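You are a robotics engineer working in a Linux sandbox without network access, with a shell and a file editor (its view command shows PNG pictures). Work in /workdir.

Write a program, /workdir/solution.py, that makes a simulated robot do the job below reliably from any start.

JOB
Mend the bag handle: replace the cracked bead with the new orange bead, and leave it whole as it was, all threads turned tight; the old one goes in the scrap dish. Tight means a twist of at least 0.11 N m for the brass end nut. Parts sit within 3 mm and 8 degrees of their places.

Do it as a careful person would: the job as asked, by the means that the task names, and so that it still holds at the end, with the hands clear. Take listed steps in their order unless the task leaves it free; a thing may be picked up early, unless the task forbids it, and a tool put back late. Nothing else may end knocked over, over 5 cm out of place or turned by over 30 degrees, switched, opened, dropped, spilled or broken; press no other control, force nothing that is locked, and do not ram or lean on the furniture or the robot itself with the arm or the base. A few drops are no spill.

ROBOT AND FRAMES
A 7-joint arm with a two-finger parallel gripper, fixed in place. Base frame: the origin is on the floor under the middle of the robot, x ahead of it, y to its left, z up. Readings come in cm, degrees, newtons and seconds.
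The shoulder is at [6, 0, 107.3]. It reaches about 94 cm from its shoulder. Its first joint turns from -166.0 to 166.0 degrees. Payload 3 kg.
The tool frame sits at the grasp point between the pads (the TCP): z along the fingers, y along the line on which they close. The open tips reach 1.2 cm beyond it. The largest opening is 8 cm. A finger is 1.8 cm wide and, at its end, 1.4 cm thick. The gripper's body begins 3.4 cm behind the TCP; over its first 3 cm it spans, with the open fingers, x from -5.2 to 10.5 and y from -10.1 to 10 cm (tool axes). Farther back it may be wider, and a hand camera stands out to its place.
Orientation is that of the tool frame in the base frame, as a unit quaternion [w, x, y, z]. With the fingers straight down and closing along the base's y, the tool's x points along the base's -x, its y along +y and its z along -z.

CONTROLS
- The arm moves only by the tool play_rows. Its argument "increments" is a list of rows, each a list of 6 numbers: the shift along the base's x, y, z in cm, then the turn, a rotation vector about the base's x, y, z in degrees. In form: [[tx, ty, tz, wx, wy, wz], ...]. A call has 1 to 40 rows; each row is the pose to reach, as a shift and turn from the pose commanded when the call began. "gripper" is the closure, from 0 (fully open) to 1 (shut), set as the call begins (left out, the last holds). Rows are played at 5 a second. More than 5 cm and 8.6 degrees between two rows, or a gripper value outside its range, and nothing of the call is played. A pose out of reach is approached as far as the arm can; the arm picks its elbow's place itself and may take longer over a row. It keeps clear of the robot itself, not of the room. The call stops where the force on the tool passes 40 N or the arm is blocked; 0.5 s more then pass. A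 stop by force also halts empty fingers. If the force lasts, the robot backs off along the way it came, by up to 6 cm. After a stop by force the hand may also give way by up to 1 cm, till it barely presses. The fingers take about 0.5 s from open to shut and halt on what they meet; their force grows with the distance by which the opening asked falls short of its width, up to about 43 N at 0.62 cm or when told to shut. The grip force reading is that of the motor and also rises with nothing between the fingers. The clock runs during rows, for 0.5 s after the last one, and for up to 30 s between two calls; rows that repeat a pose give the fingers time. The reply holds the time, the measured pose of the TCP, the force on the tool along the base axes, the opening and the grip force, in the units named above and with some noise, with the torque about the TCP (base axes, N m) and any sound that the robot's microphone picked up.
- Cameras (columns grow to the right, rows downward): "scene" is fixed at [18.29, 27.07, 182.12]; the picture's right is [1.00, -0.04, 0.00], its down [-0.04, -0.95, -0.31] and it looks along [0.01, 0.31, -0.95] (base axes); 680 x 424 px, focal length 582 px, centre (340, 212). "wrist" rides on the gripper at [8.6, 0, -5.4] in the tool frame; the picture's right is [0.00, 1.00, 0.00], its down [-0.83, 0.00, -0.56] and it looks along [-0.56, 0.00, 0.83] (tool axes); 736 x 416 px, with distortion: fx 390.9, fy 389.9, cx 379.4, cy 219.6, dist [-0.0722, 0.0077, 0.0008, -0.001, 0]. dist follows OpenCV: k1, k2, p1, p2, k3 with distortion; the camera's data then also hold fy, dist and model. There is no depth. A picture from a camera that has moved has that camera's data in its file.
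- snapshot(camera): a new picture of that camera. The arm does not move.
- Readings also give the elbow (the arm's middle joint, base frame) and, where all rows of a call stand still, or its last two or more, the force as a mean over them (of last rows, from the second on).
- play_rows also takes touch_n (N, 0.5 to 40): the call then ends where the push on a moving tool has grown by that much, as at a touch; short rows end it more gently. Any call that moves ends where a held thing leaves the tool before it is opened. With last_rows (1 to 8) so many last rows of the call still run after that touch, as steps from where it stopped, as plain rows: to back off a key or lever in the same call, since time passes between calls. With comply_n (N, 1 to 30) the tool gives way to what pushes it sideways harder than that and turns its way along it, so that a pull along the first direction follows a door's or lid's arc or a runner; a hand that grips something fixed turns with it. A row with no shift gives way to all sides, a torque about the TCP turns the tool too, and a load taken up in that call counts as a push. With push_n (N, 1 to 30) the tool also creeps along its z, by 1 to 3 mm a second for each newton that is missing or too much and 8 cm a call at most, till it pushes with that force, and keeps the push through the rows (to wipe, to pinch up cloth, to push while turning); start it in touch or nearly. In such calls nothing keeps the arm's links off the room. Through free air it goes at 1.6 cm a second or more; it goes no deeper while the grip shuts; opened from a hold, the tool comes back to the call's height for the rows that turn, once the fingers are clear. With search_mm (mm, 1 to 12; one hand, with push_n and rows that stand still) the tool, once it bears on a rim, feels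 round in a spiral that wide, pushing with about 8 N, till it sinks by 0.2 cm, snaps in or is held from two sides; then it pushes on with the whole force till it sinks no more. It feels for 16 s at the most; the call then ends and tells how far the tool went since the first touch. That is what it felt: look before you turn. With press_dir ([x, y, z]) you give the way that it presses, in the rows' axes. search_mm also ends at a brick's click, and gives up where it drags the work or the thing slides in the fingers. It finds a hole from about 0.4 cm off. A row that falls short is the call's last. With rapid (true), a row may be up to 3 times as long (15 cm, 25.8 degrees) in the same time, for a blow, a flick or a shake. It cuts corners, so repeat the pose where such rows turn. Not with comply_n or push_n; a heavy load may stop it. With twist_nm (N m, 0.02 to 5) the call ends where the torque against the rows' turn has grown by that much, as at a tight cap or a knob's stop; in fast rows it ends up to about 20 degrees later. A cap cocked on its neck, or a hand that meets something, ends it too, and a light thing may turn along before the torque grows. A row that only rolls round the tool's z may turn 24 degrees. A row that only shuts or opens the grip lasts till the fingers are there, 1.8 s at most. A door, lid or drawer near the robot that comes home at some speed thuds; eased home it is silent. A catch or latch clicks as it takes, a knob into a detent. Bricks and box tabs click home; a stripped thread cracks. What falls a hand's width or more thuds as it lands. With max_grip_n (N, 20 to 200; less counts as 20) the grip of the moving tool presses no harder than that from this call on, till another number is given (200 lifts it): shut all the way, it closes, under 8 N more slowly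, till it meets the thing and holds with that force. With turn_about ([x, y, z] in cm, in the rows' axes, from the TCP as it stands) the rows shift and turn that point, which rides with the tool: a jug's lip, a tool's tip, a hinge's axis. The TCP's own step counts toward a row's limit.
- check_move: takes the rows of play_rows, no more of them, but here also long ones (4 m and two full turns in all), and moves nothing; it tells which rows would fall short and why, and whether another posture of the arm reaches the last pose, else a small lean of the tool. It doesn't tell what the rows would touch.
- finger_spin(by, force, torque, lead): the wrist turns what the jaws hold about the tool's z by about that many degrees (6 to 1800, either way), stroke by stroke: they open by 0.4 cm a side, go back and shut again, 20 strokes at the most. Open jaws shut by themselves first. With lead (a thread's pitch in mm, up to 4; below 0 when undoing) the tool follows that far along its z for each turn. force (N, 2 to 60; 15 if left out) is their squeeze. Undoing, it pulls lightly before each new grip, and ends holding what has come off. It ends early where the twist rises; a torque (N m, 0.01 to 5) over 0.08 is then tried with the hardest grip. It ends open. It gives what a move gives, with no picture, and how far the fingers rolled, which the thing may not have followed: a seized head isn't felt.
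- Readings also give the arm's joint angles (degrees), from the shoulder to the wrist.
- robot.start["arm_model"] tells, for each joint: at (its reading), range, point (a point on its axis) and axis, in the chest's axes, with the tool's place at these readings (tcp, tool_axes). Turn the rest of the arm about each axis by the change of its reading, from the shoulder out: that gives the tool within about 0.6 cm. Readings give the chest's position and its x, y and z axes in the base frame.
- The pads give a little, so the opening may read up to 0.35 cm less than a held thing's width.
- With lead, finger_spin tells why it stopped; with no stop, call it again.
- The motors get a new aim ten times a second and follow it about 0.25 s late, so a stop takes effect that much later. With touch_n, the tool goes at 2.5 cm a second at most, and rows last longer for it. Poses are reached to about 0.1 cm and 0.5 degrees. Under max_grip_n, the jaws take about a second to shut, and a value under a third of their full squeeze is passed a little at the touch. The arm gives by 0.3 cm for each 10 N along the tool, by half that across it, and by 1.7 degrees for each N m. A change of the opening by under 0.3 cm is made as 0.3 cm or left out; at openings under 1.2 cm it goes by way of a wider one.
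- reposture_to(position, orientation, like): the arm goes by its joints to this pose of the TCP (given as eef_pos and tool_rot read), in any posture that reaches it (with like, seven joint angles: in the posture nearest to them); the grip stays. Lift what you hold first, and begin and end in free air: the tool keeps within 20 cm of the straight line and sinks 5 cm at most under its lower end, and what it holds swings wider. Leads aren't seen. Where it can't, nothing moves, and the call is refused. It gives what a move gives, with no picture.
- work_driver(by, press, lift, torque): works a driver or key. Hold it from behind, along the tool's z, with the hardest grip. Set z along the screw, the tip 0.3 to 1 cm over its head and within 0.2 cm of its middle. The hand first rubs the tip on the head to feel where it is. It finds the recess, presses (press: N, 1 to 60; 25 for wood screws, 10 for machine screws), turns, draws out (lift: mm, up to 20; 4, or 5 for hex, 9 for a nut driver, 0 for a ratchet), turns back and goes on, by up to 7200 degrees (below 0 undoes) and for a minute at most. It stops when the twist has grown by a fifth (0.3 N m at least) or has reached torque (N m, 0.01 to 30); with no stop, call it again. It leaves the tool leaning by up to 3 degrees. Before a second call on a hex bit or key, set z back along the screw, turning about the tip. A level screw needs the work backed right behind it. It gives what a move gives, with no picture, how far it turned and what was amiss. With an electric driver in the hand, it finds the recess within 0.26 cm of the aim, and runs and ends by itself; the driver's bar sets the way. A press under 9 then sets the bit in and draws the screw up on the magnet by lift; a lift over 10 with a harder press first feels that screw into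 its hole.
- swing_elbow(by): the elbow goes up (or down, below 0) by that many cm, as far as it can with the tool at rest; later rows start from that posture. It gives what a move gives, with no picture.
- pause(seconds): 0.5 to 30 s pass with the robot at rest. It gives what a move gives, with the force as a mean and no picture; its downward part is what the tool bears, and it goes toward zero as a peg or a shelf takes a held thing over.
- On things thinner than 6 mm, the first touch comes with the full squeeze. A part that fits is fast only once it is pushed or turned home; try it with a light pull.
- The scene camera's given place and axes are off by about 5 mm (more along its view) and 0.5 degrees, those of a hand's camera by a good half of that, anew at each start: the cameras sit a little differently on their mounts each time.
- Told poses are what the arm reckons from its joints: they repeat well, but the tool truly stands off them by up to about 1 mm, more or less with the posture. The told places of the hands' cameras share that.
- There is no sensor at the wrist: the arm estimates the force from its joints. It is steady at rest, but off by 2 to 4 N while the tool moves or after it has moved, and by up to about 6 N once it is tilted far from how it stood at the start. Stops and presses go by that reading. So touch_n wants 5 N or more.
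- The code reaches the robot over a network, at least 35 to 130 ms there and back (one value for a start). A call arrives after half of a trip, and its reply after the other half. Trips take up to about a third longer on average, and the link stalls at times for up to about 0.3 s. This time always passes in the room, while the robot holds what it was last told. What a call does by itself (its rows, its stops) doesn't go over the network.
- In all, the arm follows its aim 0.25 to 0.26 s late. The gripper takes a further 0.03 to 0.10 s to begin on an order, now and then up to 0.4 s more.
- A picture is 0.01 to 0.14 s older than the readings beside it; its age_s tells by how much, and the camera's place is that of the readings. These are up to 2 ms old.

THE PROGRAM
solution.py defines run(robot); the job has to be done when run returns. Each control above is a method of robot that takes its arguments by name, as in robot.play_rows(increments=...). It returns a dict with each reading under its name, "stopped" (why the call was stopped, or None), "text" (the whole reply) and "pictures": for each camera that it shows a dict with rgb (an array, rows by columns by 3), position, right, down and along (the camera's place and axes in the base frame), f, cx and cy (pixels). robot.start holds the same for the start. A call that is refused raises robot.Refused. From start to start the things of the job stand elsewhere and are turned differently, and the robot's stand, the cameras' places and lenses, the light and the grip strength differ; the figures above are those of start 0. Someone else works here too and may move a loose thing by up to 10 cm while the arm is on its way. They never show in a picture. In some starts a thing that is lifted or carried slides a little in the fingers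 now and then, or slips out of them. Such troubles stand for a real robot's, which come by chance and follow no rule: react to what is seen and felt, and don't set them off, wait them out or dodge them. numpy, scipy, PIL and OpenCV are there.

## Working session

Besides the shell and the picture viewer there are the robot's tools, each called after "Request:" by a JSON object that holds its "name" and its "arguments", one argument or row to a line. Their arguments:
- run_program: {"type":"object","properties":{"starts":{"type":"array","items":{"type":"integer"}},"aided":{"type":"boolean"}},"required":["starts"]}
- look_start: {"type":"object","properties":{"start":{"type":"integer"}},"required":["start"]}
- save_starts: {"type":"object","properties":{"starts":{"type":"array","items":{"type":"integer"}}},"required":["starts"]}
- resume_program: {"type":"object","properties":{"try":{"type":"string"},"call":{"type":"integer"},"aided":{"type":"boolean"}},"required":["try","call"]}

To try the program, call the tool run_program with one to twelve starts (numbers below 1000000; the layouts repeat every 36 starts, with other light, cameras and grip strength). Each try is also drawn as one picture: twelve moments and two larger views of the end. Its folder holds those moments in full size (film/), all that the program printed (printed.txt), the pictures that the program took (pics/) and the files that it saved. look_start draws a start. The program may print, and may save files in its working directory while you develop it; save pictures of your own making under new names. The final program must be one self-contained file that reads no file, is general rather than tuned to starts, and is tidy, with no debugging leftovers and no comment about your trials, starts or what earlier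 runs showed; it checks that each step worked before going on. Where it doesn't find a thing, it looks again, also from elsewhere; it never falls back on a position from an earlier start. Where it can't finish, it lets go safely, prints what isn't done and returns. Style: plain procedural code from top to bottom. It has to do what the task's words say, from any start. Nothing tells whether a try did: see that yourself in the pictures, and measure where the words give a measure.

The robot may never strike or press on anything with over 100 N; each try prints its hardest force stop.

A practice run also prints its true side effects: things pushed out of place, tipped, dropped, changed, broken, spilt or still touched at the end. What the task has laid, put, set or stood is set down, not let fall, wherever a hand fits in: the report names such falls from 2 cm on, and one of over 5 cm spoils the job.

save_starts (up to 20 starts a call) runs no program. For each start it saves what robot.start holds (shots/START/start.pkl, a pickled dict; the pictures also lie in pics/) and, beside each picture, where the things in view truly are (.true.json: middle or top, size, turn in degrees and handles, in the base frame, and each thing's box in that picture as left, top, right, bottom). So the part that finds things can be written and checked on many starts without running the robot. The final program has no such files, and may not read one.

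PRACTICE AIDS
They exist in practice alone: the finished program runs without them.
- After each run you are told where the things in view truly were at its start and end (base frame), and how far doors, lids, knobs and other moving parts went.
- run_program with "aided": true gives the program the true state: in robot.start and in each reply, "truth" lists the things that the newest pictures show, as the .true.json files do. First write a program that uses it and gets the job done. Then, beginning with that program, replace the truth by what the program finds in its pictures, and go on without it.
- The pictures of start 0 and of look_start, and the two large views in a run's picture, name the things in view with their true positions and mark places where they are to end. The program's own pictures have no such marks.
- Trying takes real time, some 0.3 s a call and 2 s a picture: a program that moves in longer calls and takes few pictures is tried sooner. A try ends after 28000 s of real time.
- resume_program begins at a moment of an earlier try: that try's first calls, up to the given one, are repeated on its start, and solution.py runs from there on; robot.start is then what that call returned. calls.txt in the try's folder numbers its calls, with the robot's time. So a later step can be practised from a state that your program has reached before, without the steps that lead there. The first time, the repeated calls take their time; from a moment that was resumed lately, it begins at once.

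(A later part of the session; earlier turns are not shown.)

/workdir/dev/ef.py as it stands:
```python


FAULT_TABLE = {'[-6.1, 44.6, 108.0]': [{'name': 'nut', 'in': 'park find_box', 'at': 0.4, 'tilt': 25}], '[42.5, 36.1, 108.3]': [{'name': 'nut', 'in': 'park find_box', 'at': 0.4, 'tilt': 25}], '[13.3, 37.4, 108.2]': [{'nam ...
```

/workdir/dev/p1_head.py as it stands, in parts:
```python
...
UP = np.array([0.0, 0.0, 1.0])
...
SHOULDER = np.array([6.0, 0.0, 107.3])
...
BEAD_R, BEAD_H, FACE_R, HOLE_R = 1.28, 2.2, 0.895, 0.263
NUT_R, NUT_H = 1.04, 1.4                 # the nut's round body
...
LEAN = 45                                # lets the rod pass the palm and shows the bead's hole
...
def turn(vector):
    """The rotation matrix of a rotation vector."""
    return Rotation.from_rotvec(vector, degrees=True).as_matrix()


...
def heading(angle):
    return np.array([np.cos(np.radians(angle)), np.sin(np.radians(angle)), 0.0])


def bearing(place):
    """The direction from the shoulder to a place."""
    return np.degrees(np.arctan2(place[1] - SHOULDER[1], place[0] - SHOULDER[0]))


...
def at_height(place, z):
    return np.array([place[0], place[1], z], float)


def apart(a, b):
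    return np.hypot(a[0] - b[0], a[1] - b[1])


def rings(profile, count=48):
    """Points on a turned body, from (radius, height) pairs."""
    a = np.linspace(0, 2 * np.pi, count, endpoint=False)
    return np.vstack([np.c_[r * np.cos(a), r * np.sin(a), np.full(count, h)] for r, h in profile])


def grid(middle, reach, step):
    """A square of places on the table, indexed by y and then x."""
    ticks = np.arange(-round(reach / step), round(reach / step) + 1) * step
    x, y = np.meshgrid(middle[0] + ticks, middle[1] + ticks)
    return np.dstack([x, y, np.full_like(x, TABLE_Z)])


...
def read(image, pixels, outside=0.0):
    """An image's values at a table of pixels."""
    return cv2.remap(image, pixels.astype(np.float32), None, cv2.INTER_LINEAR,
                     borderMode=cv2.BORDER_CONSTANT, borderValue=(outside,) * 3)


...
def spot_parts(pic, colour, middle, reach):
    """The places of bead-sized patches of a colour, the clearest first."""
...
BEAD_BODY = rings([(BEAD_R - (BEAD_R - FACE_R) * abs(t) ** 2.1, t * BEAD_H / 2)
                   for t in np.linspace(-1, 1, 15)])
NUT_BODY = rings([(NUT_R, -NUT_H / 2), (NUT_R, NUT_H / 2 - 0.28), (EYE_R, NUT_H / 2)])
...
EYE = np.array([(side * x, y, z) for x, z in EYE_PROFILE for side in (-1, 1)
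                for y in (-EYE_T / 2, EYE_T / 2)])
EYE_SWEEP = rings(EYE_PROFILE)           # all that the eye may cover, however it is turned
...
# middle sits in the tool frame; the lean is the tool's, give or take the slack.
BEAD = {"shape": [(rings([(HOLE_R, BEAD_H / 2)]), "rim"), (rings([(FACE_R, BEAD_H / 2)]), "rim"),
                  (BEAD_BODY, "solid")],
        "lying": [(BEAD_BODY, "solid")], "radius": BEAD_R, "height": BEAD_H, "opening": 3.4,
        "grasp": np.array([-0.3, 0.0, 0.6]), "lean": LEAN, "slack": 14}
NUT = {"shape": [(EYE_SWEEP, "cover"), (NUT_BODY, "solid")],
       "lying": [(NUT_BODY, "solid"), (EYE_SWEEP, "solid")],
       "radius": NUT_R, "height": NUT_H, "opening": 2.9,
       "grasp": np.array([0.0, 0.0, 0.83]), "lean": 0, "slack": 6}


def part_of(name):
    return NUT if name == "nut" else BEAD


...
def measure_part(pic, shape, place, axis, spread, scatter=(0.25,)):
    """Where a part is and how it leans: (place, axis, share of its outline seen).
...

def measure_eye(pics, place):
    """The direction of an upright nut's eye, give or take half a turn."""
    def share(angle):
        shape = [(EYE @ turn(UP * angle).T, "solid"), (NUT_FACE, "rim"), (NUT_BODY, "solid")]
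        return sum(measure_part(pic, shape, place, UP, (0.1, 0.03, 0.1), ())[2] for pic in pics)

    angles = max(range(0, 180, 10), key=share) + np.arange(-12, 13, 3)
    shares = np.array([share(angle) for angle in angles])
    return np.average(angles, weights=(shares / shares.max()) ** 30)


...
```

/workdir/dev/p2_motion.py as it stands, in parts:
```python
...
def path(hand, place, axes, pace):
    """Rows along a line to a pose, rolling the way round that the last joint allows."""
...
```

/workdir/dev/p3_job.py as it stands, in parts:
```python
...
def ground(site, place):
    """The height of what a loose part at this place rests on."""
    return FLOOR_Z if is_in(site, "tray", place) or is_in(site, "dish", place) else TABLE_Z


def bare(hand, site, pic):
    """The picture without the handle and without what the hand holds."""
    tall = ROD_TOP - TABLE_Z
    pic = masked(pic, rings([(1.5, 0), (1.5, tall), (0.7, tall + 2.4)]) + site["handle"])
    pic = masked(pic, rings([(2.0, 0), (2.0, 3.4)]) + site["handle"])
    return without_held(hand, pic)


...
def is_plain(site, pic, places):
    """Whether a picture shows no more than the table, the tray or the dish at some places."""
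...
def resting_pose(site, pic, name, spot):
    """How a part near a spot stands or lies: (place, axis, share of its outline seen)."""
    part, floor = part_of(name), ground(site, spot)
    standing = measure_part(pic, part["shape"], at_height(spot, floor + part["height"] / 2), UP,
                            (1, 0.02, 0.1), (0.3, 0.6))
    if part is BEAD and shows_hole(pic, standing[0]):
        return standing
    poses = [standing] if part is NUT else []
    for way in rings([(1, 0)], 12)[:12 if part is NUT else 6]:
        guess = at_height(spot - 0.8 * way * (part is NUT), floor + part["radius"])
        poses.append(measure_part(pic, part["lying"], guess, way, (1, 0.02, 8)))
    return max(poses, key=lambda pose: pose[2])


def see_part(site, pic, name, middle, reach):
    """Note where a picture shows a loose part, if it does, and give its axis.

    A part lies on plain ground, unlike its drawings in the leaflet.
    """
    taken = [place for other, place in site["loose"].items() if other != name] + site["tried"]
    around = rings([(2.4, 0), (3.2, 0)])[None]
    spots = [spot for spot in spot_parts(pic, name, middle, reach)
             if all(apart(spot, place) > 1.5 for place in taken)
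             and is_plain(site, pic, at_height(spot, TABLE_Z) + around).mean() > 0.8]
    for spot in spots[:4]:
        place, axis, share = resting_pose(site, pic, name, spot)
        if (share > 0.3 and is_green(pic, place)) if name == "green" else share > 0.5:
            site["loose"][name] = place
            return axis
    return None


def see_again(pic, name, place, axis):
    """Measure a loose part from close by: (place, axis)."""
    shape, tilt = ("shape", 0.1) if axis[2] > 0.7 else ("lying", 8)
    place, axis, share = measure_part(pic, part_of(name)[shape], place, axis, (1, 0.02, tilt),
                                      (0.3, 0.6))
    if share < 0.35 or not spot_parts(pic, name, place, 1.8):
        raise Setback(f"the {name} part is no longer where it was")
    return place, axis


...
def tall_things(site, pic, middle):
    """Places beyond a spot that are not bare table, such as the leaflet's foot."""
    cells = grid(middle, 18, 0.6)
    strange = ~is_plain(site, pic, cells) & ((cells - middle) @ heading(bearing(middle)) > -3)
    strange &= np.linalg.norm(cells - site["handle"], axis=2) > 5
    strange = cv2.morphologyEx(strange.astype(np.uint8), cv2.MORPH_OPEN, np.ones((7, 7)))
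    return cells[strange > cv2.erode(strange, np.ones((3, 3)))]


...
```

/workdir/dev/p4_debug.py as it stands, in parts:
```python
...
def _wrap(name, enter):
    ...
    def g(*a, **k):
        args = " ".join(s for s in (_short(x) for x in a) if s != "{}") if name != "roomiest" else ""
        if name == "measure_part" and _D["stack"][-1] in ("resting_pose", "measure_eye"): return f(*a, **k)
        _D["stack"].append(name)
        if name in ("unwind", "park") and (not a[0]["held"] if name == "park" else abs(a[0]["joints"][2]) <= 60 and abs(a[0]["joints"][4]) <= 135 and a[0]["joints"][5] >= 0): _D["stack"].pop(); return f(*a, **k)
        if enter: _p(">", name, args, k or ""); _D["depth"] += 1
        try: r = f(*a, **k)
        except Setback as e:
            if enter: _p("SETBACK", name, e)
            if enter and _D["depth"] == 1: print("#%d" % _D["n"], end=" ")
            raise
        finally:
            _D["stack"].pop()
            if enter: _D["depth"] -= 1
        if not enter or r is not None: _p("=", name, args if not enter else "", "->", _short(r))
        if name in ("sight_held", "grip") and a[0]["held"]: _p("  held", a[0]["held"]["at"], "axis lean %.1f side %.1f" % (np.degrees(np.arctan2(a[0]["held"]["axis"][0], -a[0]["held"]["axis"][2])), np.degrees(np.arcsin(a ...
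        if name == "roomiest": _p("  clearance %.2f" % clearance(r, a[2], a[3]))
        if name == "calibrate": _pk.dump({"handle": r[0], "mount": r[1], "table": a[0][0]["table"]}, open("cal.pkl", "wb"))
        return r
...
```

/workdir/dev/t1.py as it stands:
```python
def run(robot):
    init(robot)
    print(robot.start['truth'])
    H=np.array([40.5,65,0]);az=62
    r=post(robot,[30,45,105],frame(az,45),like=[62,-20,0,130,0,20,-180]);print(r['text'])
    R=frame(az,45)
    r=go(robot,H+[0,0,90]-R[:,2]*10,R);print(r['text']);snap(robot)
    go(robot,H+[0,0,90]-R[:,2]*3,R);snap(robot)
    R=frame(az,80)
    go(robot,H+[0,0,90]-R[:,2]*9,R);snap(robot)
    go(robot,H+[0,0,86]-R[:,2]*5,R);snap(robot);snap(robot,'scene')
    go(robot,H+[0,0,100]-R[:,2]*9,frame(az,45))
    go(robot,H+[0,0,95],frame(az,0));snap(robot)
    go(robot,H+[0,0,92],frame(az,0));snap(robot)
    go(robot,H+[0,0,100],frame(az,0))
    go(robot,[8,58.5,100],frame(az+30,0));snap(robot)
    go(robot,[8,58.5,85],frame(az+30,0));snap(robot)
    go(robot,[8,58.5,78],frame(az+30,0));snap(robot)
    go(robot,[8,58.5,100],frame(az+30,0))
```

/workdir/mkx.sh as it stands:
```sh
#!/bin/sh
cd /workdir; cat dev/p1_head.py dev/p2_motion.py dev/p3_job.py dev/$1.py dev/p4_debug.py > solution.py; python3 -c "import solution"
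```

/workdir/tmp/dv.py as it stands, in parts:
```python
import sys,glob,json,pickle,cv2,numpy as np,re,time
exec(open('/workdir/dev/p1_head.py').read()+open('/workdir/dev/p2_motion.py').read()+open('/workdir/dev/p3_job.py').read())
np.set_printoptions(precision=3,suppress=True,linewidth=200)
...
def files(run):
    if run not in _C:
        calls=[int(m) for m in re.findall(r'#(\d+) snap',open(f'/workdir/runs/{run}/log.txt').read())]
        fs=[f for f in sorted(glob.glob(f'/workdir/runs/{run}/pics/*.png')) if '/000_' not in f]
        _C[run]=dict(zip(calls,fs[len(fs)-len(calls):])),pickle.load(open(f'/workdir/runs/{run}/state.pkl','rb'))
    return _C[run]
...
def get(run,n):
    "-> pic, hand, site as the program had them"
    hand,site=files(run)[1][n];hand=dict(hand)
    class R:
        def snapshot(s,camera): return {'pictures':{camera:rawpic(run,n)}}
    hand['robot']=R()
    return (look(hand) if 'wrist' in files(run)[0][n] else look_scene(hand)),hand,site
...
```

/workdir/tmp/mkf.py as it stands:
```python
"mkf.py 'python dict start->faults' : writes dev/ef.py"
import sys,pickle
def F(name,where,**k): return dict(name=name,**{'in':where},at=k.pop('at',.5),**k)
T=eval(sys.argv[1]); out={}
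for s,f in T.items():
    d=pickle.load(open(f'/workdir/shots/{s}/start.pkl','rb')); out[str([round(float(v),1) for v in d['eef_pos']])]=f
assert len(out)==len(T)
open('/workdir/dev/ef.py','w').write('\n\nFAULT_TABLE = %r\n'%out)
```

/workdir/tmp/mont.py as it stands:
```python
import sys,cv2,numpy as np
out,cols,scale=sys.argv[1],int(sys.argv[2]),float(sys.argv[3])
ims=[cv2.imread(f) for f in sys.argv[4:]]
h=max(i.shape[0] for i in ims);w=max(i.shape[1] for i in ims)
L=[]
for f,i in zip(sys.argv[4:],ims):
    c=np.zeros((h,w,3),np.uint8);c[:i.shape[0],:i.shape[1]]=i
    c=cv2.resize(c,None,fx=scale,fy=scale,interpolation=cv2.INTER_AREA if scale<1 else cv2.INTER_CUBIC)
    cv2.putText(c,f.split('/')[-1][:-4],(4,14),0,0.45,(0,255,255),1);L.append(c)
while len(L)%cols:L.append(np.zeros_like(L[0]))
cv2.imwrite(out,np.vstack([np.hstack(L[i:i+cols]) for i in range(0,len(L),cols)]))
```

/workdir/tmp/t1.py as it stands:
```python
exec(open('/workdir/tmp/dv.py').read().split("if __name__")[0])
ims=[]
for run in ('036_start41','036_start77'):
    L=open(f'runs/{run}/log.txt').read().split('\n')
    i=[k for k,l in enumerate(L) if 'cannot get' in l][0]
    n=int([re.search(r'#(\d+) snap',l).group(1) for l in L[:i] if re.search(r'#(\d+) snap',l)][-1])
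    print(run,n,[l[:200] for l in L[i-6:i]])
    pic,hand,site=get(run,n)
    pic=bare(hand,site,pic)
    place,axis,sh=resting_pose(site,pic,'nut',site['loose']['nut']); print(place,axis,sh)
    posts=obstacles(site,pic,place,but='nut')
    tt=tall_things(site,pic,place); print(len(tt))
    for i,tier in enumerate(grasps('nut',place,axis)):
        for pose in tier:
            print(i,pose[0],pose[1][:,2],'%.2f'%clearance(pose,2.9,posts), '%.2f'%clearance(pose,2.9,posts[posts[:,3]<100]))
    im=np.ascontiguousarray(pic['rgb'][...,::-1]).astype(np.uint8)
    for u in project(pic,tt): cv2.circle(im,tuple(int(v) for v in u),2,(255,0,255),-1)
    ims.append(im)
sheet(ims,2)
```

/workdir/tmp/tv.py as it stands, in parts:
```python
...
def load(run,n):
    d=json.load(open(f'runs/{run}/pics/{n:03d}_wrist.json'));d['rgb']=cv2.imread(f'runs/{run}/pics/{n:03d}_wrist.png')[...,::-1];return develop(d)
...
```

View /workdir/tmp/c.png

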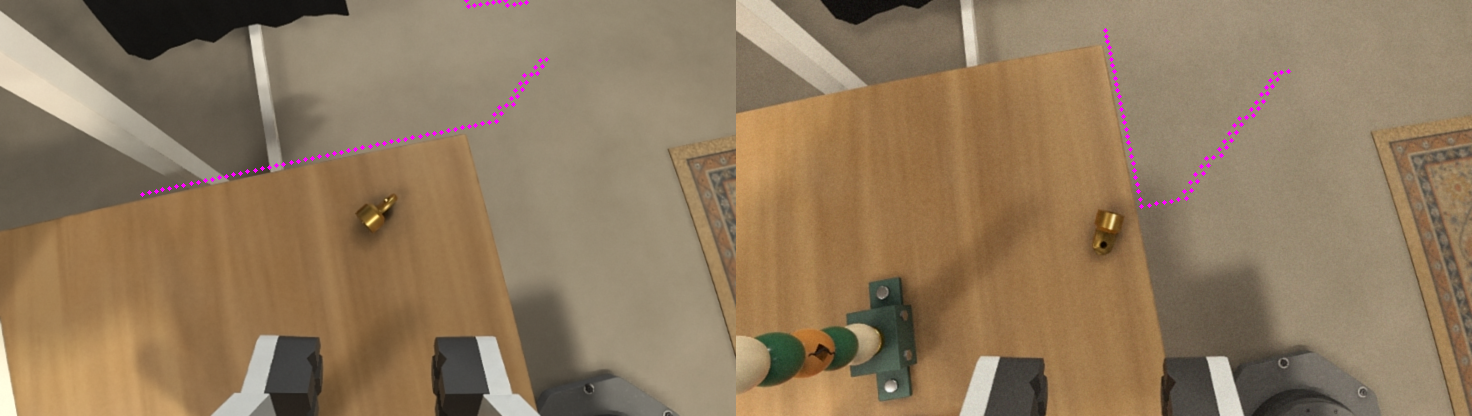

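```bash
cd /workdir && python3 tmp/mont.py tmp/c.png 4 0.6 $(for s in 0 1 4 5 17 20 22 29 40 55 63 100; do echo shots/$s/pics/000_scene.png; done); python3 -c "
import json
d=json.load(open('/workdir/shots/0/pics/000_scene.true.json'))
for t in (d if isinstance(d,list) else d.get('things',d)): print(t)
" | cut -c1-220
```

```text
{'name': 'cream bead', 'centre': [40.5, 65.0, 78.3], 'size': [2.5, 2.5, 2.2], 'yaw': 0.0, 'tilt': 0, 'foot_top_z': [77.2, 79.4], 'box': [444, 182, 458, 193]}
{'name': 'green bead', 'centre': [40.5, 65.0, 80.5], 'size': [2.5, 2.5, 2.2], 'yaw': 0.0, 'tilt': 0, 'foot_top_z': [79.4, 81.6], 'box': [446, 178, 460, 189]}
{'name': 'orange bead', 'centre': [8.0, 58.5, 75.6], 'size': [2.5, 2.5, 2.2], 'yaw': 0.0, 'tilt': 0, 'foot_top_z': [74.5, 76.7], 'box': [273, 223, 287, 237]}
{'name': 'green bead', 'centre': [40.5, 65.0, 84.9], 'size': [2.5, 2.5, 2.2], 'yaw': 0.0, 'tilt': 0, 'foot_top_z': [83.8, 86.0], 'box': [450, 168, 465, 181]}
{'name': 'cream bead', 'centre': [40.5, 65.0, 87.1], 'size': [2.5, 2.5, 2.2], 'yaw': 0.0, 'tilt': 0, 'foot_top_z': [86.0, 88.2], 'box': [453, 163, 468, 176]}
{'name': 'brass end nut', 'centre': [40.5, 65.0, 89.8], 'size': [2.1, 2.1, 3.3], 'yaw': 0.0, 'tilt': 0, 'foot_top_z': [88.2, 91.5], 'box': [455, 158, 469, 172]}
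{'name': 'cracked bead', 'centre': [40.5, 65.0, 82.7], 'size': [2.5, 2.5, 2.2], 'yaw': 0.0, 'tilt': 0, 'foot_top_z': [81.6, 83.8], 'box': [448, 173, 462, 185]}
{'name': 'scrap dish', 'top': [7.5, 72.5, 74.5], 'size': [9.6, 7.6], 'yaw': 0.0}
```

View /workdir/tmp/c.png

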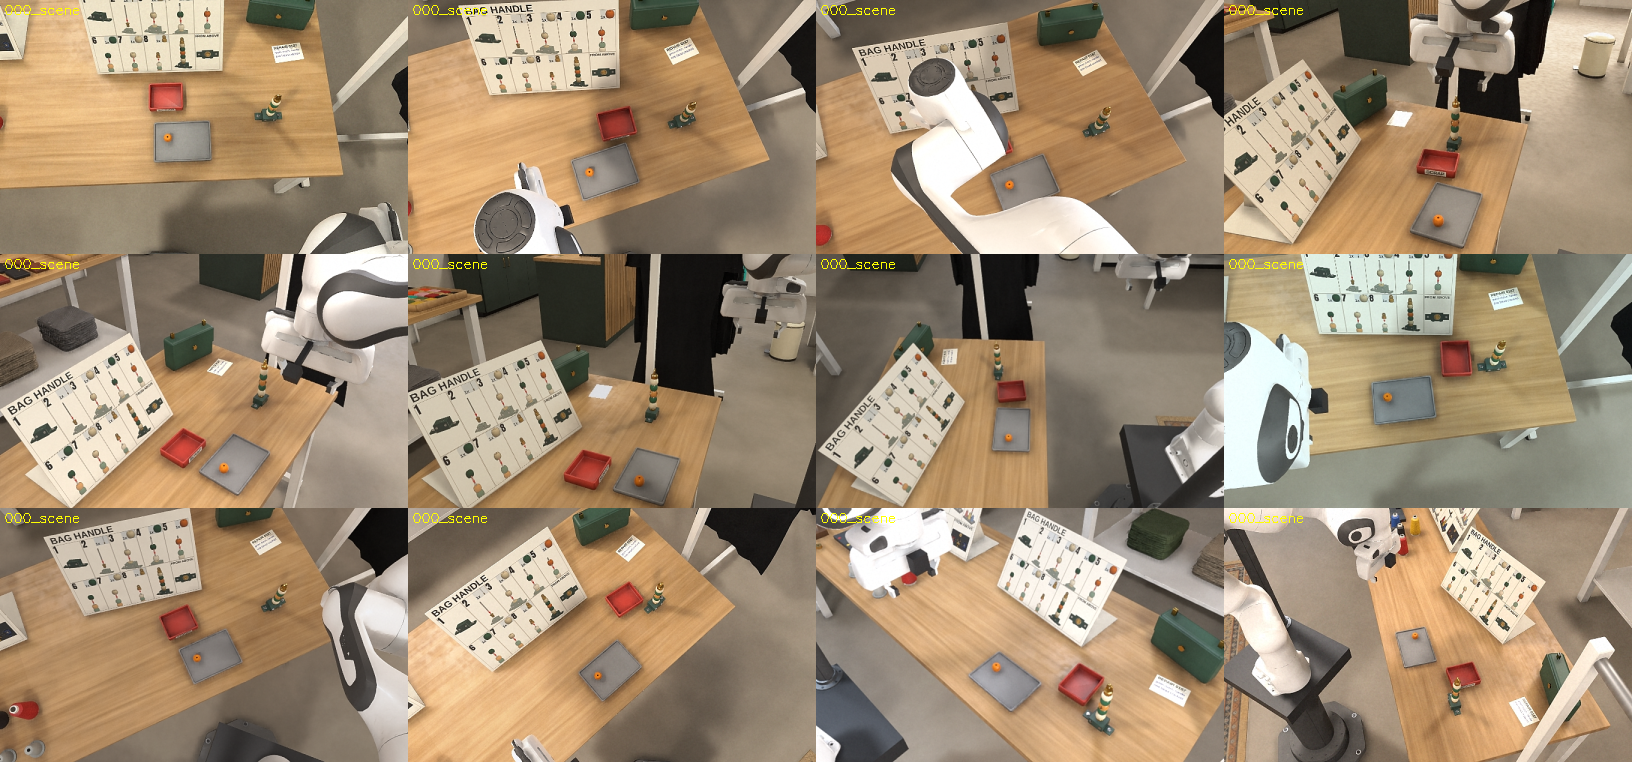

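```bash
cd /workdir && cp dev/p1_head.py dev/p1_v5.py && cp dev/p2_motion.py dev/p2_v5.py && cp dev/p3_job.py dev/p3_v5.py && python3 - <<'E'
s=open('dev/p3_job.py').read()
old='''    """Places beyond a spot that are not bare table, such as the leaflet's foot."""
    cells = grid(middle, 18, 0.6)
    strange = ~is_plain(site, pic, cells) & ((cells - middle) @ heading(bearing(middle)) > -3)
'''
new='''    """Places behind the tray and the handle that are not bare table: the leaflet's foot."""
    cells = grid(middle, 18, 0.6)
    behind = np.cross(UP, site["handle"] - site["tray"][0])
    behind *= np.sign(behind @ (site["handle"] - SHOULDER))
    strange = ~is_plain(site, pic, cells) & ((cells - site["handle"]) @ behind > 0)
'''
assert old in s
open('dev/p3_job.py','w').write(s.replace(old,new))
E
python3 tmp/t1.py | cut -c1-100 | awk 'NR<12 || NR%6==0'
cat > tmp/nutset.py <<'E'
exec(open('/workdir/tmp/dv.py').read().split("if __name__")[0])
import os
out=[]
for d in sorted(glob.glob('/workdir/runs/0[23]*')):
    run=os.path.basename(d)
    if not os.path.exists(d+'/state.pkl') or not os.path.exists(d+'/log.txt'): continue
    try: fs,st=files(run)
    except Exception as e: continue
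    for n,f in fs.items():
        tr=st.get(-n)
        if not tr or n not in st or 'wrist' not in f: continue
        hand,site=st[n]
        if not site or 'tray' not in site: continue
        for t in tr:
            if 'nut' in t['name'] and t['centre'][2]<77.5 and t['centre'][2]>73 and not (hand['held'] and hand['held']['name']=='nut'):
                c=np.array(t['centre']); j=json.load(open(f[:-3]+'json')); v=c-np.array(j['position'])
                out.append((run,n,c,t['tilt'],t['yaw'],np.linalg.norm(v),np.degrees(np.arccos(-v[2]/np.linalg.norm(v)))))
pickle.dump(out,open('/workdir/tmp/nutset.pkl','wb'))
o=[x for x in out if x[6]<25 and x[5]>15]
print(len(out),len(o),sum(x[3]>30 for x in o))
import collections
print(collections.Counter((x[0],x[3]) for x in o if x[3]>30))
E
python3 tmp/nutset.py
```

```text
036_start41 52 ['      #52 snap wrist orang[13.0,48.5,75.6]/0/0.0 green[45.5,55.0,84.9]/0/0.0 cream[
[61.467 44.124 75.04 ] [ 0.484 -0.875 -0.025] 0.5149392057210207
0
0 [61.636 43.817 75.792] [-0.205  0.37  -0.906] 0.50 0.50
0 [61.751 43.611 75.627] [-0.342  0.619 -0.707] 0.50 0.50
1 [61.502 44.061 75.867] [-0.042  0.076 -0.996] 0.50 0.50
1 [61.636 43.817 75.792] [-0.205  0.37  -0.906] 0.50 0.50
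2 [61.363 44.312 75.841] [ 0.125 -0.226 -0.966] 0.50 0.50
2 [61.467 44.124 75.87 ] [ 0.  0. -1.] 0.50 0.50
036_start77 52 ['      #52 snap wrist orang[13.0,48.5,75.6]/0/0.0 green[45.5,55.0,84.9]/0/0.0 cream[
[50.171 37.442 74.7  ] [-0.  0.  1.] 0.5644078120589257
0
0 [50.171 37.442 75.53 ] [ 0.  0. -1.] 0.50 0.50
1 [49.889 37.416 75.48 ] [ 0.341  0.032 -0.94 ] 0.50 0.50
1 [50.219 37.722 75.48 ] [-0.058 -0.337 -0.94 ] 0.50 0.50
1 [50.31  37.278 75.502] [-0.167  0.197 -0.966] 0.50 0.50
942 400 88
Counter({('035_start41', 90): 26, ('036_start41', 90): 19, ('036_start77', 106): 13, ('036_start62', 90): 10, ('026_start16', 106): 6, ('026_start13', 106): 4, ('026_start17', 106): 4, ('028_start15', 106): 2, ('028_start20', 81): 2, ('026_start18', 90): 1, ('036_start62', 106): 1})
```

```bash
cd /workdir && nproc && cat > tmp/nut2.py <<'E'
exec(open('/workdir/tmp/dv.py').read().split("if __name__")[0])
from multiprocessing import Pool
cv2.setNumThreads(1)
S=[x for x in pickle.load(open('/workdir/tmp/nutset.pkl','rb')) if x[6]<40 and x[5]>15]
ly=[x for x in S if x[3]>30]; stn=[x for x in S if x[3]<=30]
seen=set(); L=[]
for x in ly:
    k=(x[0],round(x[5]),round(x[6]/3),tuple(np.round(x[2])))
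    if k not in seen: seen.add(k); L.append(x)
L+=stn[::max(1,len(stn)//60)]
def job(x):
    run,n,c,tilt,yaw,dist,ang=x
    pic,hand,site=get(run,n); pic=bare(hand,site,pic)
    sp=spot_parts(pic,'nut',c,2.0)
    if not sp: return None
    spot=sp[0]; floor=ground(site,spot); part=NUT
    poses=[measure_part(pic, part["shape"], at_height(spot, floor + part["height"] / 2), UP,(1, 0.02, 0.1), (0.3, 0.6))]
    for way in rings([(1, 0)], 12):
        guess = at_height(spot - 0.8 * way, floor + part["radius"])
        poses.append(measure_part(pic, part["lying"], guess, way, (1, 0.02, 8)))
    return x,spot,poses
if __name__=='__main__':
    print(len(L))
    with Pool(4) as p: R=[r for r in p.map(job,L,1) if r]
    pickle.dump(R,open('/workdir/tmp/nut2.pkl','wb'))
    for x,spot,poses in R:
        err=[apart(p+.95*a,x[2]) for p,a,s in poses]; sh=[s for p,a,s in poses]; b=1+int(np.argmax(sh[1:]))
        if x[3]>30 or sh[b]>sh[0]-.1: print(x[0],x[1],'tilt',x[3],'d%.0f a%.0f'%x[5:7],'stand %.2f e%.1f | lying %.2f e%.1f az%.2f'%(sh[0],err[0],sh[b],err[b],poses[b][1][2]),'| best-err lying %.2f e%.1f'%(sh[1+int(np.argmin(err[1:]))],min(err[1:])))
    print(np.percentile([r[2][0][2] for r in R if r[0][3]<30],[0,10,50,90]))
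E
time python3 tmp/nut2.py
```

```text
2
126
026_start13 84 tilt 106 d34 a30 stand 0.47 e0.2 | lying 0.76 e0.1 az-0.28 | best-err lying 0.76 e0.1
026_start13 88 tilt 106 d18 a31 stand 0.39 e0.5 | lying 0.59 e0.0 az0.12 | best-err lying 0.59 e0.0
026_start13 98 tilt 106 d43 a21 stand 0.54 e0.6 | lying 0.60 e0.1 az-0.04 | best-err lying 0.60 e0.1
026_start13 100 tilt 106 d41 a15 stand 0.70 e0.5 | lying 0.66 e0.3 az-0.12 | best-err lying 0.66 e0.3
026_start13 106 tilt 106 d33 a26 stand 0.49 e0.3 | lying 0.93 e0.2 az-0.32 | best-err lying 0.45 e0.1
026_start13 108 tilt 106 d38 a39 stand 0.51 e0.4 | lying 0.75 e0.1 az0.05 | best-err lying 0.69 e0.1
026_start13 110 tilt 106 d30 a11 stand 0.57 e1.0 | lying 0.65 e0.3 az-0.08 | best-err lying 0.49 e0.3
026_start13 112 tilt 106 d30 a17 stand 0.46 e0.4 | lying 0.54 e0.6 az0.02 | best-err lying 0.49 e0.1
026_start16 83 tilt 106 d30 a16 stand 0.52 e0.5 | lying 0.82 e0.2 az-0.11 | best-err lying 0.31 e0.2
026_start16 87 tilt 106 d16 a7 stand 0.29 e1.1 | lying 0.57 e0.2 az-0.27 | best-err lying 0.20 e0.1
026_start16 99 tilt 106 d40 a9 stand 0.38 e0.7 | lying 0.81 e0.2 az-0.12 | best-err lying 0.32 e0.1
026_start16 103 tilt 106 d51 a39 stand 0.65 e0.9 | lying 0.62 e0.2 az-0.10 | best-err lying 0.62 e0.2
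026_start16 107 tilt 106 d30 a13 stand 0.49 e0.5 | lying 0.71 e0.1 az-0.27 | best-err lying 0.71 e0.1
026_start16 109 tilt 106 d34 a32 stand 0.61 e1.1 | lying 0.79 e0.1 az-0.13 | best-err lying 0.44 e0.1
026_start16 113 tilt 106 d33 a26 stand 0.60 e0.9 | lying 0.79 e0.1 az-0.16 | best-err lying 0.49 e0.0
026_start17 82 tilt 106 d33 a27 stand 0.46 e0.9 | lying 0.40 e1.4 az0.03 | best-err lying 0.24 e0.7
026_start17 108 tilt 106 d32 a23 stand 0.46 e0.9 | lying 0.64 e0.1 az-0.07 | best-err lying 0.64 e0.1
026_start17 110 tilt 106 d31 a13 stand 0.47 e0.6 | lying 0.51 e0.2 az-0.08 | best-err lying 0.39 e0.0
026_start18 82 tilt 90 d37 a37 stand 0.53 e0.8 | lying 0.70 e0.2 az0.02 | best-err lying 0.70 e0.2
026_start18 91 tilt 90 d45 a26 stand 0.67 e0.6 | lying 0.85 e0.2 az0.00 | best-err lying 0.85 e0.2
026_start18 93 tilt 90 d40 a5 stand 0.62 e0.6 | lying 0.77 e0.3 az-0.02 | best-err lying 0.49 e0.3
028_start15 41 tilt 106 d27 a27 stand 0.44 e1.1 | lying 0.34 e0.7 az-0.07 | best-err lying 0.26 e0.2
028_start15 45 tilt 106 d30 a9 stand 0.59 e0.9 | lying 0.60 e0.1 az-0.10 | best-err lying 0.60 e0.1
028_start15 47 tilt 106 d31 a13 stand 0.50 e0.9 | lying 0.72 e0.1 az-0.16 | best-err lying 0.72 e0.1
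028_start20 186 tilt 81 d30 a16 stand 0.59 e0.4 | lying 0.63 e0.5 az-0.19 | best-err lying 0.39 e0.1
028_start20 190 tilt 81 d15 a10 stand 0.42 e1.1 | lying 0.39 e1.0 az-0.00 | best-err lying 0.28 e0.6
035_start41 42 tilt 90 d25 a17 stand 0.63 e0.4 | lying 0.66 e0.1 az0.08 | best-err lying 0.31 e0.1
035_start41 46 tilt 90 d34 a29 stand 0.68 e0.5 | lying 0.59 e0.4 az-0.19 | best-err lying 0.40 e0.1
035_start41 48 tilt 90 d30 a11 stand 0.58 e0.4 | lying 0.69 e0.1 az-0.00 | best-err lying 0.69 e0.1
035_start41 58 tilt 90 d30 a10 stand 0.53 e0.4 | lying 0.66 e0.1 az0.00 | best-err lying 0.66 e0.1
035_start41 62 tilt 90 d42 a18 stand 0.57 e1.3 | lying 0.68 e0.3 az-0.11 | best-err lying 0.68 e0.3
036_start41 50 tilt 90 d49 a35 stand 0.40 e0.4 | lying 0.48 e1.1 az-0.05 | best-err lying 0.39 e0.8
036_start41 52 tilt 90 d30 a12 stand 0.42 e1.0 | lying 0.53 e0.3 az0.06 | best-err lying 0.40 e0.3
036_start41 68 tilt 90 d42 a18 stand 0.51 e1.2 | lying 0.50 e0.2 az-0.05 | best-err lying 0.50 e0.2
036_start41 102 tilt 90 d31 a14 stand 0.46 e0.3 | lying 0.44 e0.1 az0.06 | best-err lying 0.44 e0.1
036_start41 110 tilt 90 d30 a10 stand 0.48 e0.7 | lying 0.49 e0.2 az0.04 | best-err lying 0.31 e0.2
036_start62 46 tilt 106 d46 a29 stand 0.49 e0.6 | lying 0.71 e0.1 az-0.07 | best-err lying 0.71 e0.1
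036_start62 48 tilt 106 d30 a10 stand 0.54 e0.3 | lying 0.58 e0.0 az-0.07 | best-err lying 0.58 e0.0
036_start62 62 tilt 90 d26 a20 stand 0.52 e1.4 | lying 0.43 e0.7 az-0.13 | best-err lying 0.37 e0.3
036_start62 70 tilt 90 d42 a19 stand 0.54 e1.5 | lying 0.54 e0.6 az-0.01 | best-err lying 0.48 e0.4
036_start62 72 tilt 90 d30 a11 stand 0.56 e1.2 | lying 0.53 e0.6 az0.01 | best-err lying 0.45 e0.3
036_start62 83 tilt 90 d30 a10 stand 0.51 e1.3 | lying 0.51 e0.6 az-0.04 | best-err lying 0.45 e0.4
036_start62 104 tilt 90 d15 a10 stand 0.36 e0.9 | lying 0.50 e0.1 az-0.01 | best-err lying 0.50 e0.1
036_start77 46 tilt 106 d37 a37 stand 0.63 e0.5 | lying 0.70 e0.1 az-0.05 | best-err lying 0.70 e0.1
036_start77 50 tilt 106 d45 a27 stand 0.57 e0.4 | lying 0.72 e0.1 az-0.07 | best-err lying 0.72 e0.1
036_start77 52 tilt 106 d30 a10 stand 0.57 e0.3 | lying 0.62 e0.1 az-0.08 | best-err lying 0.62 e0.1
036_start77 59 tilt 106 d30 a12 stand 0.55 e0.3 | lying 0.71 e0.1 az-0.19 | best-err lying 0.71 e0.1
036_start77 68 tilt 106 d41 a7 stand 0.55 e0.9 | lying 0.70 e0.2 az-0.17 | best-err lying 0.70 e0.2
036_start77 112 tilt 106 d40 a7 stand 0.51 e0.4 | lying 0.75 e0.2 az-0.16 | best-err lying 0.36 e0.2
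[0.617 0.68  0.793 0.852]
real	1m8.720s
user	2m14.249s
sys	0m0.761s
```

```bash
cd /workdir && cat > tmp/nut3.py <<'E'
exec(open('/workdir/tmp/dv.py').read().split("if __name__")[0])
from multiprocessing import Pool
cv2.setNumThreads(1)
R=pickle.load(open('/workdir/tmp/nut2.pkl','rb'))
def job(r):
    x,spot,poses=r
    run,n,c,tilt,yaw,dist,ang=x
    pic,hand,site=get(run,n); pic=bare(hand,site,pic)
    floor=ground(site,spot); part=NUT; V={'old':poses[1:]}
    for nm in ('dip','flat','edge','obl1','obl2'): V[nm]=[]
    for a in range(0,360,30):
        way=heading(a); guess = at_height(spot - 0.8 * way, floor + part["radius"])
        dip=way*np.cos(.28)-UP*np.sin(.28)
        V['dip'].append(measure_part(pic, part["lying"], guess+.07*UP, dip, (1, 0.02, 8)))
        V['edge'].append(measure_part(pic, [(NUT_BODY,'solid'),(EYE@turn(UP*a).T,'solid')], guess, way, (1, 0.02, 8)))
        V['flat'].append(measure_part(pic, [(NUT_BODY,'solid'),(EYE@turn(UP*(a+90)).T,'solid')], guess+.07*UP, dip, (1, 0.02, 8)))
    return x,poses[0],{k:max(v,key=lambda p:p[2]) for k,v in V.items() if v}
if __name__=='__main__':
    L=[r for r in R if r[0][3]>30]+[r for r in R if r[0][3]<30][::3]
    with Pool(2) as p: O=p.map(job,L,1)
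    pickle.dump(O,open('/workdir/tmp/nut3.pkl','wb'))
    for x,st,V in O:
        print(x[0][:3],x[0][9:],x[1],x[3],'d%.0f a%.0f'%x[5:7],'st %.2f'%st[2],' '.join('%s %.2f e%.1f'%(k,s,apart(p+.95*a,x[2])) for k,(p,a,s) in V.items()))
    print(np.percentile([r[2][0][2]-max(p[2] for p in r[2][1:]) for r in R if r[0][3]<30],[0,5,10,50,90]))
E
time python3 tmp/nut3.py
```

```text
026 13 84 106 d34 a30 st 0.47 old 0.76 e0.1 dip 0.73 e0.1 flat 0.75 e0.1 edge 0.60 e0.7
026 13 88 106 d18 a31 st 0.39 old 0.59 e0.0 dip 0.90 e0.1 flat 0.89 e0.1 edge 0.43 e0.3
026 13 98 106 d43 a21 st 0.54 old 0.60 e0.1 dip 0.77 e0.1 flat 0.70 e0.2 edge 0.61 e0.6
026 13 100 106 d41 a15 st 0.70 old 0.66 e0.3 dip 0.66 e0.4 flat 0.70 e0.4 edge 0.70 e0.3
026 13 106 106 d33 a26 st 0.49 old 0.93 e0.2 dip 0.90 e0.2 flat 0.92 e0.2 edge 0.65 e0.5
026 13 108 106 d38 a39 st 0.51 old 0.75 e0.1 dip 0.68 e0.1 flat 0.72 e0.1 edge 0.64 e0.5
026 13 110 106 d30 a11 st 0.57 old 0.65 e0.3 dip 0.80 e0.2 flat 0.65 e0.3 edge 0.57 e1.2
026 13 112 106 d30 a17 st 0.46 old 0.54 e0.6 dip 0.57 e0.1 flat 0.68 e0.2 edge 0.58 e0.4
026 16 83 106 d30 a16 st 0.52 old 0.82 e0.2 dip 0.80 e0.2 flat 0.78 e0.2 edge 0.71 e0.2
026 16 87 106 d16 a7 st 0.29 old 0.57 e0.2 dip 0.58 e0.2 flat 0.53 e0.2 edge 0.29 e0.7
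026 16 99 106 d40 a9 st 0.38 old 0.81 e0.2 dip 0.82 e0.2 flat 0.82 e0.2 edge 0.70 e0.2
026 16 103 106 d51 a39 st 0.65 old 0.62 e0.2 dip 0.82 e0.1 flat 0.85 e0.1 edge 0.72 e0.1
026 16 107 106 d30 a13 st 0.49 old 0.71 e0.1 dip 0.72 e0.1 flat 0.72 e0.1 edge 0.48 e0.6
026 16 109 106 d34 a32 st 0.61 old 0.79 e0.1 dip 0.81 e0.1 flat 0.83 e0.1 edge 0.71 e0.2
026 16 113 106 d33 a26 st 0.60 old 0.79 e0.1 dip 0.78 e0.1 flat 0.77 e0.1 edge 0.67 e0.2
026 17 82 106 d33 a27 st 0.46 old 0.40 e1.4 dip 0.41 e1.2 flat 0.42 e0.8 edge 0.40 e1.4
026 17 108 106 d32 a23 st 0.46 old 0.64 e0.1 dip 0.57 e0.2 flat 0.61 e0.2 edge 0.66 e0.1
026 17 110 106 d31 a13 st 0.47 old 0.51 e0.2 dip 0.56 e0.2 flat 0.54 e0.2 edge 0.51 e0.1
026 18 82 90 d37 a37 st 0.53 old 0.70 e0.2 dip 0.57 e0.1 flat 0.53 e0.1 edge 0.76 e0.2
026 18 91 90 d45 a26 st 0.67 old 0.85 e0.2 dip 0.85 e0.2 flat 0.85 e0.2 edge 0.77 e0.3
026 18 93 90 d40 a5 st 0.62 old 0.77 e0.3 dip 0.75 e0.3 flat 0.74 e0.3 edge 0.80 e0.2
028 15 41 106 d27 a27 st 0.44 old 0.34 e0.7 dip 0.28 e0.5 flat 0.27 e0.8 edge 0.34 e0.7
028 15 45 106 d30 a9 st 0.59 old 0.60 e0.1 dip 0.63 e0.1 flat 0.64 e0.1 edge 0.56 e0.3
028 15 47 106 d31 a13 st 0.50 old 0.72 e0.1 dip 0.74 e0.1 flat 0.73 e0.1 edge 0.53 e0.1
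028 20 186 81 d30 a16 st 0.59 old 0.63 e0.5 dip 0.61 e0.4 flat 0.59 e0.5 edge 0.70 e0.2
028 20 190 81 d15 a10 st 0.42 old 0.39 e1.0 dip 0.40 e0.8 flat 0.39 e0.3 edge 0.50 e0.6
035 41 42 90 d25 a17 st 0.63 old 0.66 e0.1 dip 0.69 e0.2 flat 0.70 e0.2 edge 0.51 e0.2
035 41 46 90 d34 a29 st 0.68 old 0.59 e0.4 dip 0.68 e0.5 flat 0.68 e0.5 edge 0.68 e0.1
035 41 48 90 d30 a11 st 0.58 old 0.69 e0.1 dip 0.63 e0.2 flat 0.71 e0.2 edge 0.72 e0.1
035 41 58 90 d30 a10 st 0.53 old 0.66 e0.1 dip 0.70 e0.2 flat 0.68 e0.1 edge 0.70 e0.2
035 41 62 90 d42 a18 st 0.57 old 0.68 e0.3 dip 0.67 e0.3 flat 0.67 e0.3 edge 0.77 e0.3
036 41 50 90 d49 a35 st 0.40 old 0.48 e1.1 dip 0.50 e1.2 flat 0.55 e1.2 edge 0.51 e1.3
036 41 52 90 d30 a12 st 0.42 old 0.53 e0.3 dip 0.40 e0.2 flat 0.42 e0.8 edge 0.68 e0.2
036 41 68 90 d42 a18 st 0.51 old 0.50 e0.2 dip 0.56 e0.1 flat 0.55 e0.1 edge 0.48 e0.1
036 41 102 90 d31 a14 st 0.46 old 0.44 e0.1 dip 0.45 e0.7 flat 0.47 e0.8 edge 0.72 e0.0
036 41 110 90 d30 a10 st 0.48 old 0.49 e0.2 dip 0.42 e0.1 flat 0.44 e0.2 edge 0.78 e0.2
036 62 46 106 d46 a29 st 0.49 old 0.71 e0.1 dip 0.71 e0.1 flat 0.74 e0.1 edge 0.75 e0.1
036 62 48 106 d30 a10 st 0.54 old 0.58 e0.0 dip 0.68 e0.1 flat 0.64 e0.2 edge 0.69 e0.1
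036 62 62 90 d26 a20 st 0.52 old 0.43 e0.7 dip 0.41 e0.6 flat 0.48 e0.3 edge 0.43 e0.4
036 62 70 90 d42 a19 st 0.54 old 0.54 e0.6 dip 0.56 e0.7 flat 0.55 e0.7 edge 0.58 e0.2
036 62 72 90 d30 a11 st 0.56 old 0.53 e0.6 dip 0.47 e0.3 flat 0.48 e0.3 edge 0.50 e0.4
036 62 83 90 d30 a10 st 0.51 old 0.51 e0.6 dip 0.45 e0.8 flat 0.49 e0.3 edge 0.59 e0.4
036 62 104 90 d15 a10 st 0.36 old 0.50 e0.1 dip 0.34 e0.1 flat 0.39 e0.1 edge 0.58 e0.1
036 77 46 106 d37 a37 st 0.63 old 0.70 e0.1 dip 0.77 e0.1 flat 0.80 e0.1 edge 0.66 e0.1
036 77 50 106 d45 a27 st 0.57 old 0.72 e0.1 dip 0.80 e0.3 flat 0.78 e0.3 edge 0.65 e0.2
036 77 52 106 d30 a10 st 0.57 old 0.62 e0.1 dip 0.67 e0.1 flat 0.69 e0.1 edge 0.64 e0.2
036 77 59 106 d30 a12 st 0.55 old 0.71 e0.1 dip 0.76 e0.1 flat 0.74 e0.1 edge 0.68 e0.2
036 77 68 106 d41 a7 st 0.55 old 0.70 e0.2 dip 0.71 e0.2 flat 0.76 e0.2 edge 0.71 e0.1
036 77 112 106 d40 a7 st 0.51 old 0.75 e0.2 dip 0.77 e0.2 flat 0.77 e0.2 edge 0.68 e0.2
027 14 56 0 d31 a22 st 0.89 old 0.53 e1.1 dip 0.50 e0.2 flat 0.45 e0.1 edge 0.54 e1.1
027 18 128 0 d16 a19 st 0.76 old 0.28 e0.4 dip 0.29 e0.2 flat 0.30 e0.2 edge 0.29 e0.4
027 28 76 0 d31 a21 st 0.74 old 0.42 e0.8 dip 0.45 e0.8 flat 0.44 e0.9 edge 0.45 e0.8
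027 33 185 0 d29 a11 st 0.87 old 0.44 e1.0 dip 0.39 e0.1 flat 0.39 e0.1 edge 0.46 e1.0
027 5 168 0 d29 a11 st 0.76 old 0.35 e0.2 dip 0.41 e0.9 flat 0.41 e0.9 edge 0.35 e0.4
028 15 198 0 d31 a21 st 0.77 old 0.39 e0.7 dip 0.37 e0.7 flat 0.40 e0.3 edge 0.38 e0.7
028 27 110 0 d16 a27 st 0.74 old 0.30 e0.4 dip 0.38 e0.6 flat 0.34 e0.6 edge 0.33 e0.6
028 34 173 0 d29 a12 st 0.74 old 0.34 e0.6 dip 0.32 e0.5 flat 0.35 e0.4 edge 0.36 e0.7
030 21 130 0 d17 a27 st 0.79 old 0.46 e0.7 dip 0.45 e0.6 flat 0.38 e0.4 edge 0.35 e0.7
030 37 113 0 d32 a28 st 0.80 old 0.48 e1.0 dip 0.64 e0.5 flat 0.74 e0.5 edge 0.53 e1.0
030 59 167 0 d30 a18 st 0.66 old 0.41 e0.4 dip 0.39 e0.9 flat 0.44 e0.4 edge 0.41 e0.9
031 17 134 0 d30 a19 st 0.78 old 0.38 e0.6 dip 0.40 e0.8 flat 0.41 e0.8 edge 0.39 e0.7
031 24 117 0 d32 a28 st 0.67 old 0.50 e1.0 dip 0.57 e0.9 flat 0.65 e0.9 edge 0.43 e0.9
031 26 152 0 d15 a15 st 0.83 old 0.29 e0.4 dip 0.26 e0.5 flat 0.26 e0.1 edge 0.25 e0.6
031 32 112 0 d32 a26 st 0.84 old 0.49 e0.9 dip 0.53 e1.0 flat 0.57 e1.0 edge 0.61 e0.9
035 39 115 0 d33 a31 st 0.82 old 0.49 e0.7 dip 0.53 e0.8 flat 0.52 e0.8 edge 0.61 e0.9
035 43 101 0 d33 a30 st 0.85 old 0.46 e0.8 dip 0.67 e0.7 flat 0.68 e0.8 edge 0.53 e0.7
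035 66 169 0 d33 a29 st 0.82 old 0.47 e0.7 dip 0.52 e0.6 flat 0.61 e0.6 edge 0.54 e0.6
036 55 116 0 d31 a22 st 0.80 old 0.41 e0.1 dip 0.45 e0.3 flat 0.43 e0.7 edge 0.45 e0.9
036 62 232 0 d16 a26 st 0.82 old 0.33 e0.6 dip 0.33 e0.5 flat 0.31 e0.3 edge 0.33 e0.6
036 71 118 0 d34 a34 st 0.79 old 0.56 e0.8 dip 0.72 e0.8 flat 0.81 e0.8 edge 0.59 e0.8
[0.17  0.222 0.25  0.389 0.454]
real	1m33.297s
user	3m3.796s
sys	0m0.487s
```

```bash
cd /workdir && python3 - <<'E'
s=open('dev/p1_head.py').read()
old=s[s.index('BEAD = {"shape"'):s.index('def part_of')]
new='''BEAD = {"shape": [(rings([(HOLE_R, BEAD_H / 2)]), "rim"), (rings([(FACE_R, BEAD_H / 2)]), "rim"),
                  (BEAD_BODY, "solid")],
        "radius": BEAD_R, "height": BEAD_H, "opening": 3.4,
        "grasp": np.array([-0.3, 0.0, 0.6]), "lean": LEAN, "slack": 14}
NUT = {"shape": [(EYE_SWEEP, "cover"), (NUT_BODY, "solid")],
       "radius": NUT_R, "height": NUT_H, "opening": 2.9,
       "grasp": np.array([0.0, 0.0, 0.83]), "lean": 0, "slack": 6}


'''
s=s.replace(old,new)
old='''def measure_eye(pics, place):'''
new='''def measure_lying(pic, part, place, axis, scatter=(0.25,)):
    """The same for a part that lies on its side; a nut's eye may lie flat or stand on edge."""
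    shapes = [[(BEAD_BODY, "solid")]]
    if part is NUT:
        on_edge = EYE @ turn(UP * bearing(SHOULDER + axis)).T
        shapes = [[(NUT_BODY, "solid"), (eye, "solid")] for eye in (EYE_SWEEP, on_edge)]
    return max((measure_part(pic, shape, place, axis, (1, 0.02, 8), scatter) for shape in shapes),
               key=lambda pose: pose[2])


def measure_eye(pics, place):'''
s=s.replace(old,new)
open('dev/p1_head.py','w').write(s)

s=open('dev/p3_job.py').read()
old=s[s.index('    poses = [standing] if part is NUT else []'):s.index('def see_part')]
new='''    back, middle = (0.8 if part is NUT else 0), at_height(spot, floor + part["radius"])
    lying = max((measure_lying(pic, part, middle - back * way, way)
                 for way in rings([(1, 0)], 12)[:12 if part is NUT else 6]),
                key=lambda pose: pose[2])
    return standing if part is NUT and standing[2] > lying[2] + 0.07 else lying


'''
s=s.replace(old,new)
old=s[s.index('    shape, tilt = ("shape", 0.1)'):s.index('    if share < 0.35 or not spot_parts')]
new='''    part, scatter = part_of(name), (0.3, 0.6)
    if axis[2] > 0.7:
        place, axis, share = measure_part(pic, part["shape"], place, axis, (1, 0.02, 0.1), scatter)
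    else:
        place, axis, share = measure_lying(pic, part, place, axis, scatter)
'''
s=s.replace(old,new)
open('dev/p3_job.py','w').write(s)
E
grep -n '"lying"' dev/p1_head.py dev/p2_motion.py dev/p3_job.py; sed -i 's/_D\["stack"\]\[-1\] in ("resting_pose", "measure_eye")/_D["stack"][-1] in ("resting_pose", "measure_eye", "see_again")/' dev/p4_debug.py
cat > tmp/nut4.py <<'E'
exec(open('/workdir/tmp/dv.py').read().split("if __name__")[0])
from multiprocessing import Pool
cv2.setNumThreads(1)
R=pickle.load(open('/workdir/tmp/nut2.pkl','rb'))
def job(r):
    x,spot,poses=r
    run,n,c,tilt,yaw,dist,ang=x
    pic,hand,site=get(run,n); pic=bare(hand,site,pic)
    return x,resting_pose(site,pic,'nut',spot)
if __name__=='__main__':
    with Pool(2) as p: O=p.map(job,R,1)
    for x,(p,a,s) in O:
        e=apart(p+.95*a,x[2])
        if (a[2]>.7)!=(x[3]<30) or e>.45 or s<.52: print(x[0],x[1],x[3],'d%.0f a%.0f'%x[5:7],'az %.2f share %.2f e%.1f'%(a[2],s,e))
    print(len(O))
E
time python3 tmp/nut4.py
```

```text
026_start13 98 106 d43 a21 az -0.01 share 0.61 e0.6
026_start17 82 106 d33 a27 az 0.03 share 0.40 e1.4
026_start17 110 106 d31 a13 az -0.11 share 0.51 e0.1
028_start15 41 106 d27 a27 az 1.00 share 0.44 e1.1
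028_start20 190 81 d15 a10 az -0.06 share 0.50 e0.6
036_start41 50 90 d49 a35 az -0.02 share 0.51 e1.3
036_start41 68 90 d42 a18 az -0.05 share 0.50 e0.2
036_start62 62 90 d26 a20 az 1.00 share 0.52 e1.4
036_start62 72 90 d30 a11 az 0.01 share 0.53 e0.6
027_start28 76 0 d31 a21 az 1.00 share 0.74 e0.5
027_start28 150 0 d30 a19 az 1.00 share 0.82 e0.5
027_start33 100 0 d33 a32 az 1.00 share 0.77 e0.5
028_start15 120 0 d32 a28 az 1.00 share 0.63 e0.5
030_start36 205 0 d30 a18 az 1.00 share 0.81 e0.5
030_start59 98 0 d43 a24 az 1.00 share 0.72 e0.5
031_start23 98 0 d42 a22 az 1.00 share 0.72 e0.7
111
real	1m55.970s
user	3m46.124s
sys	0m0.824s
```

```bash
cd /workdir && python3 tmp/mkf.py "{41:[F('nut','park find_box',at=.4,tilt=25)],77:[F('nut','park find_box',at=.4,tilt=25)],62:[F('nut','park find_box',at=.25,tilt=-35)],44:[F('nut','start_nut',at=.7,tilt=30)],48:[F('orange','thread',at=.6,tilt=15)],53:[F('cream','park find_box',at=.6,tilt=0)],82:[F('nut','park find_box',at=.8,tilt=-30)],93:[F('cracked','scrap find_box',at=.5,tilt=10)]}" && ./mkx.sh ef
```

```text
(no output)
```

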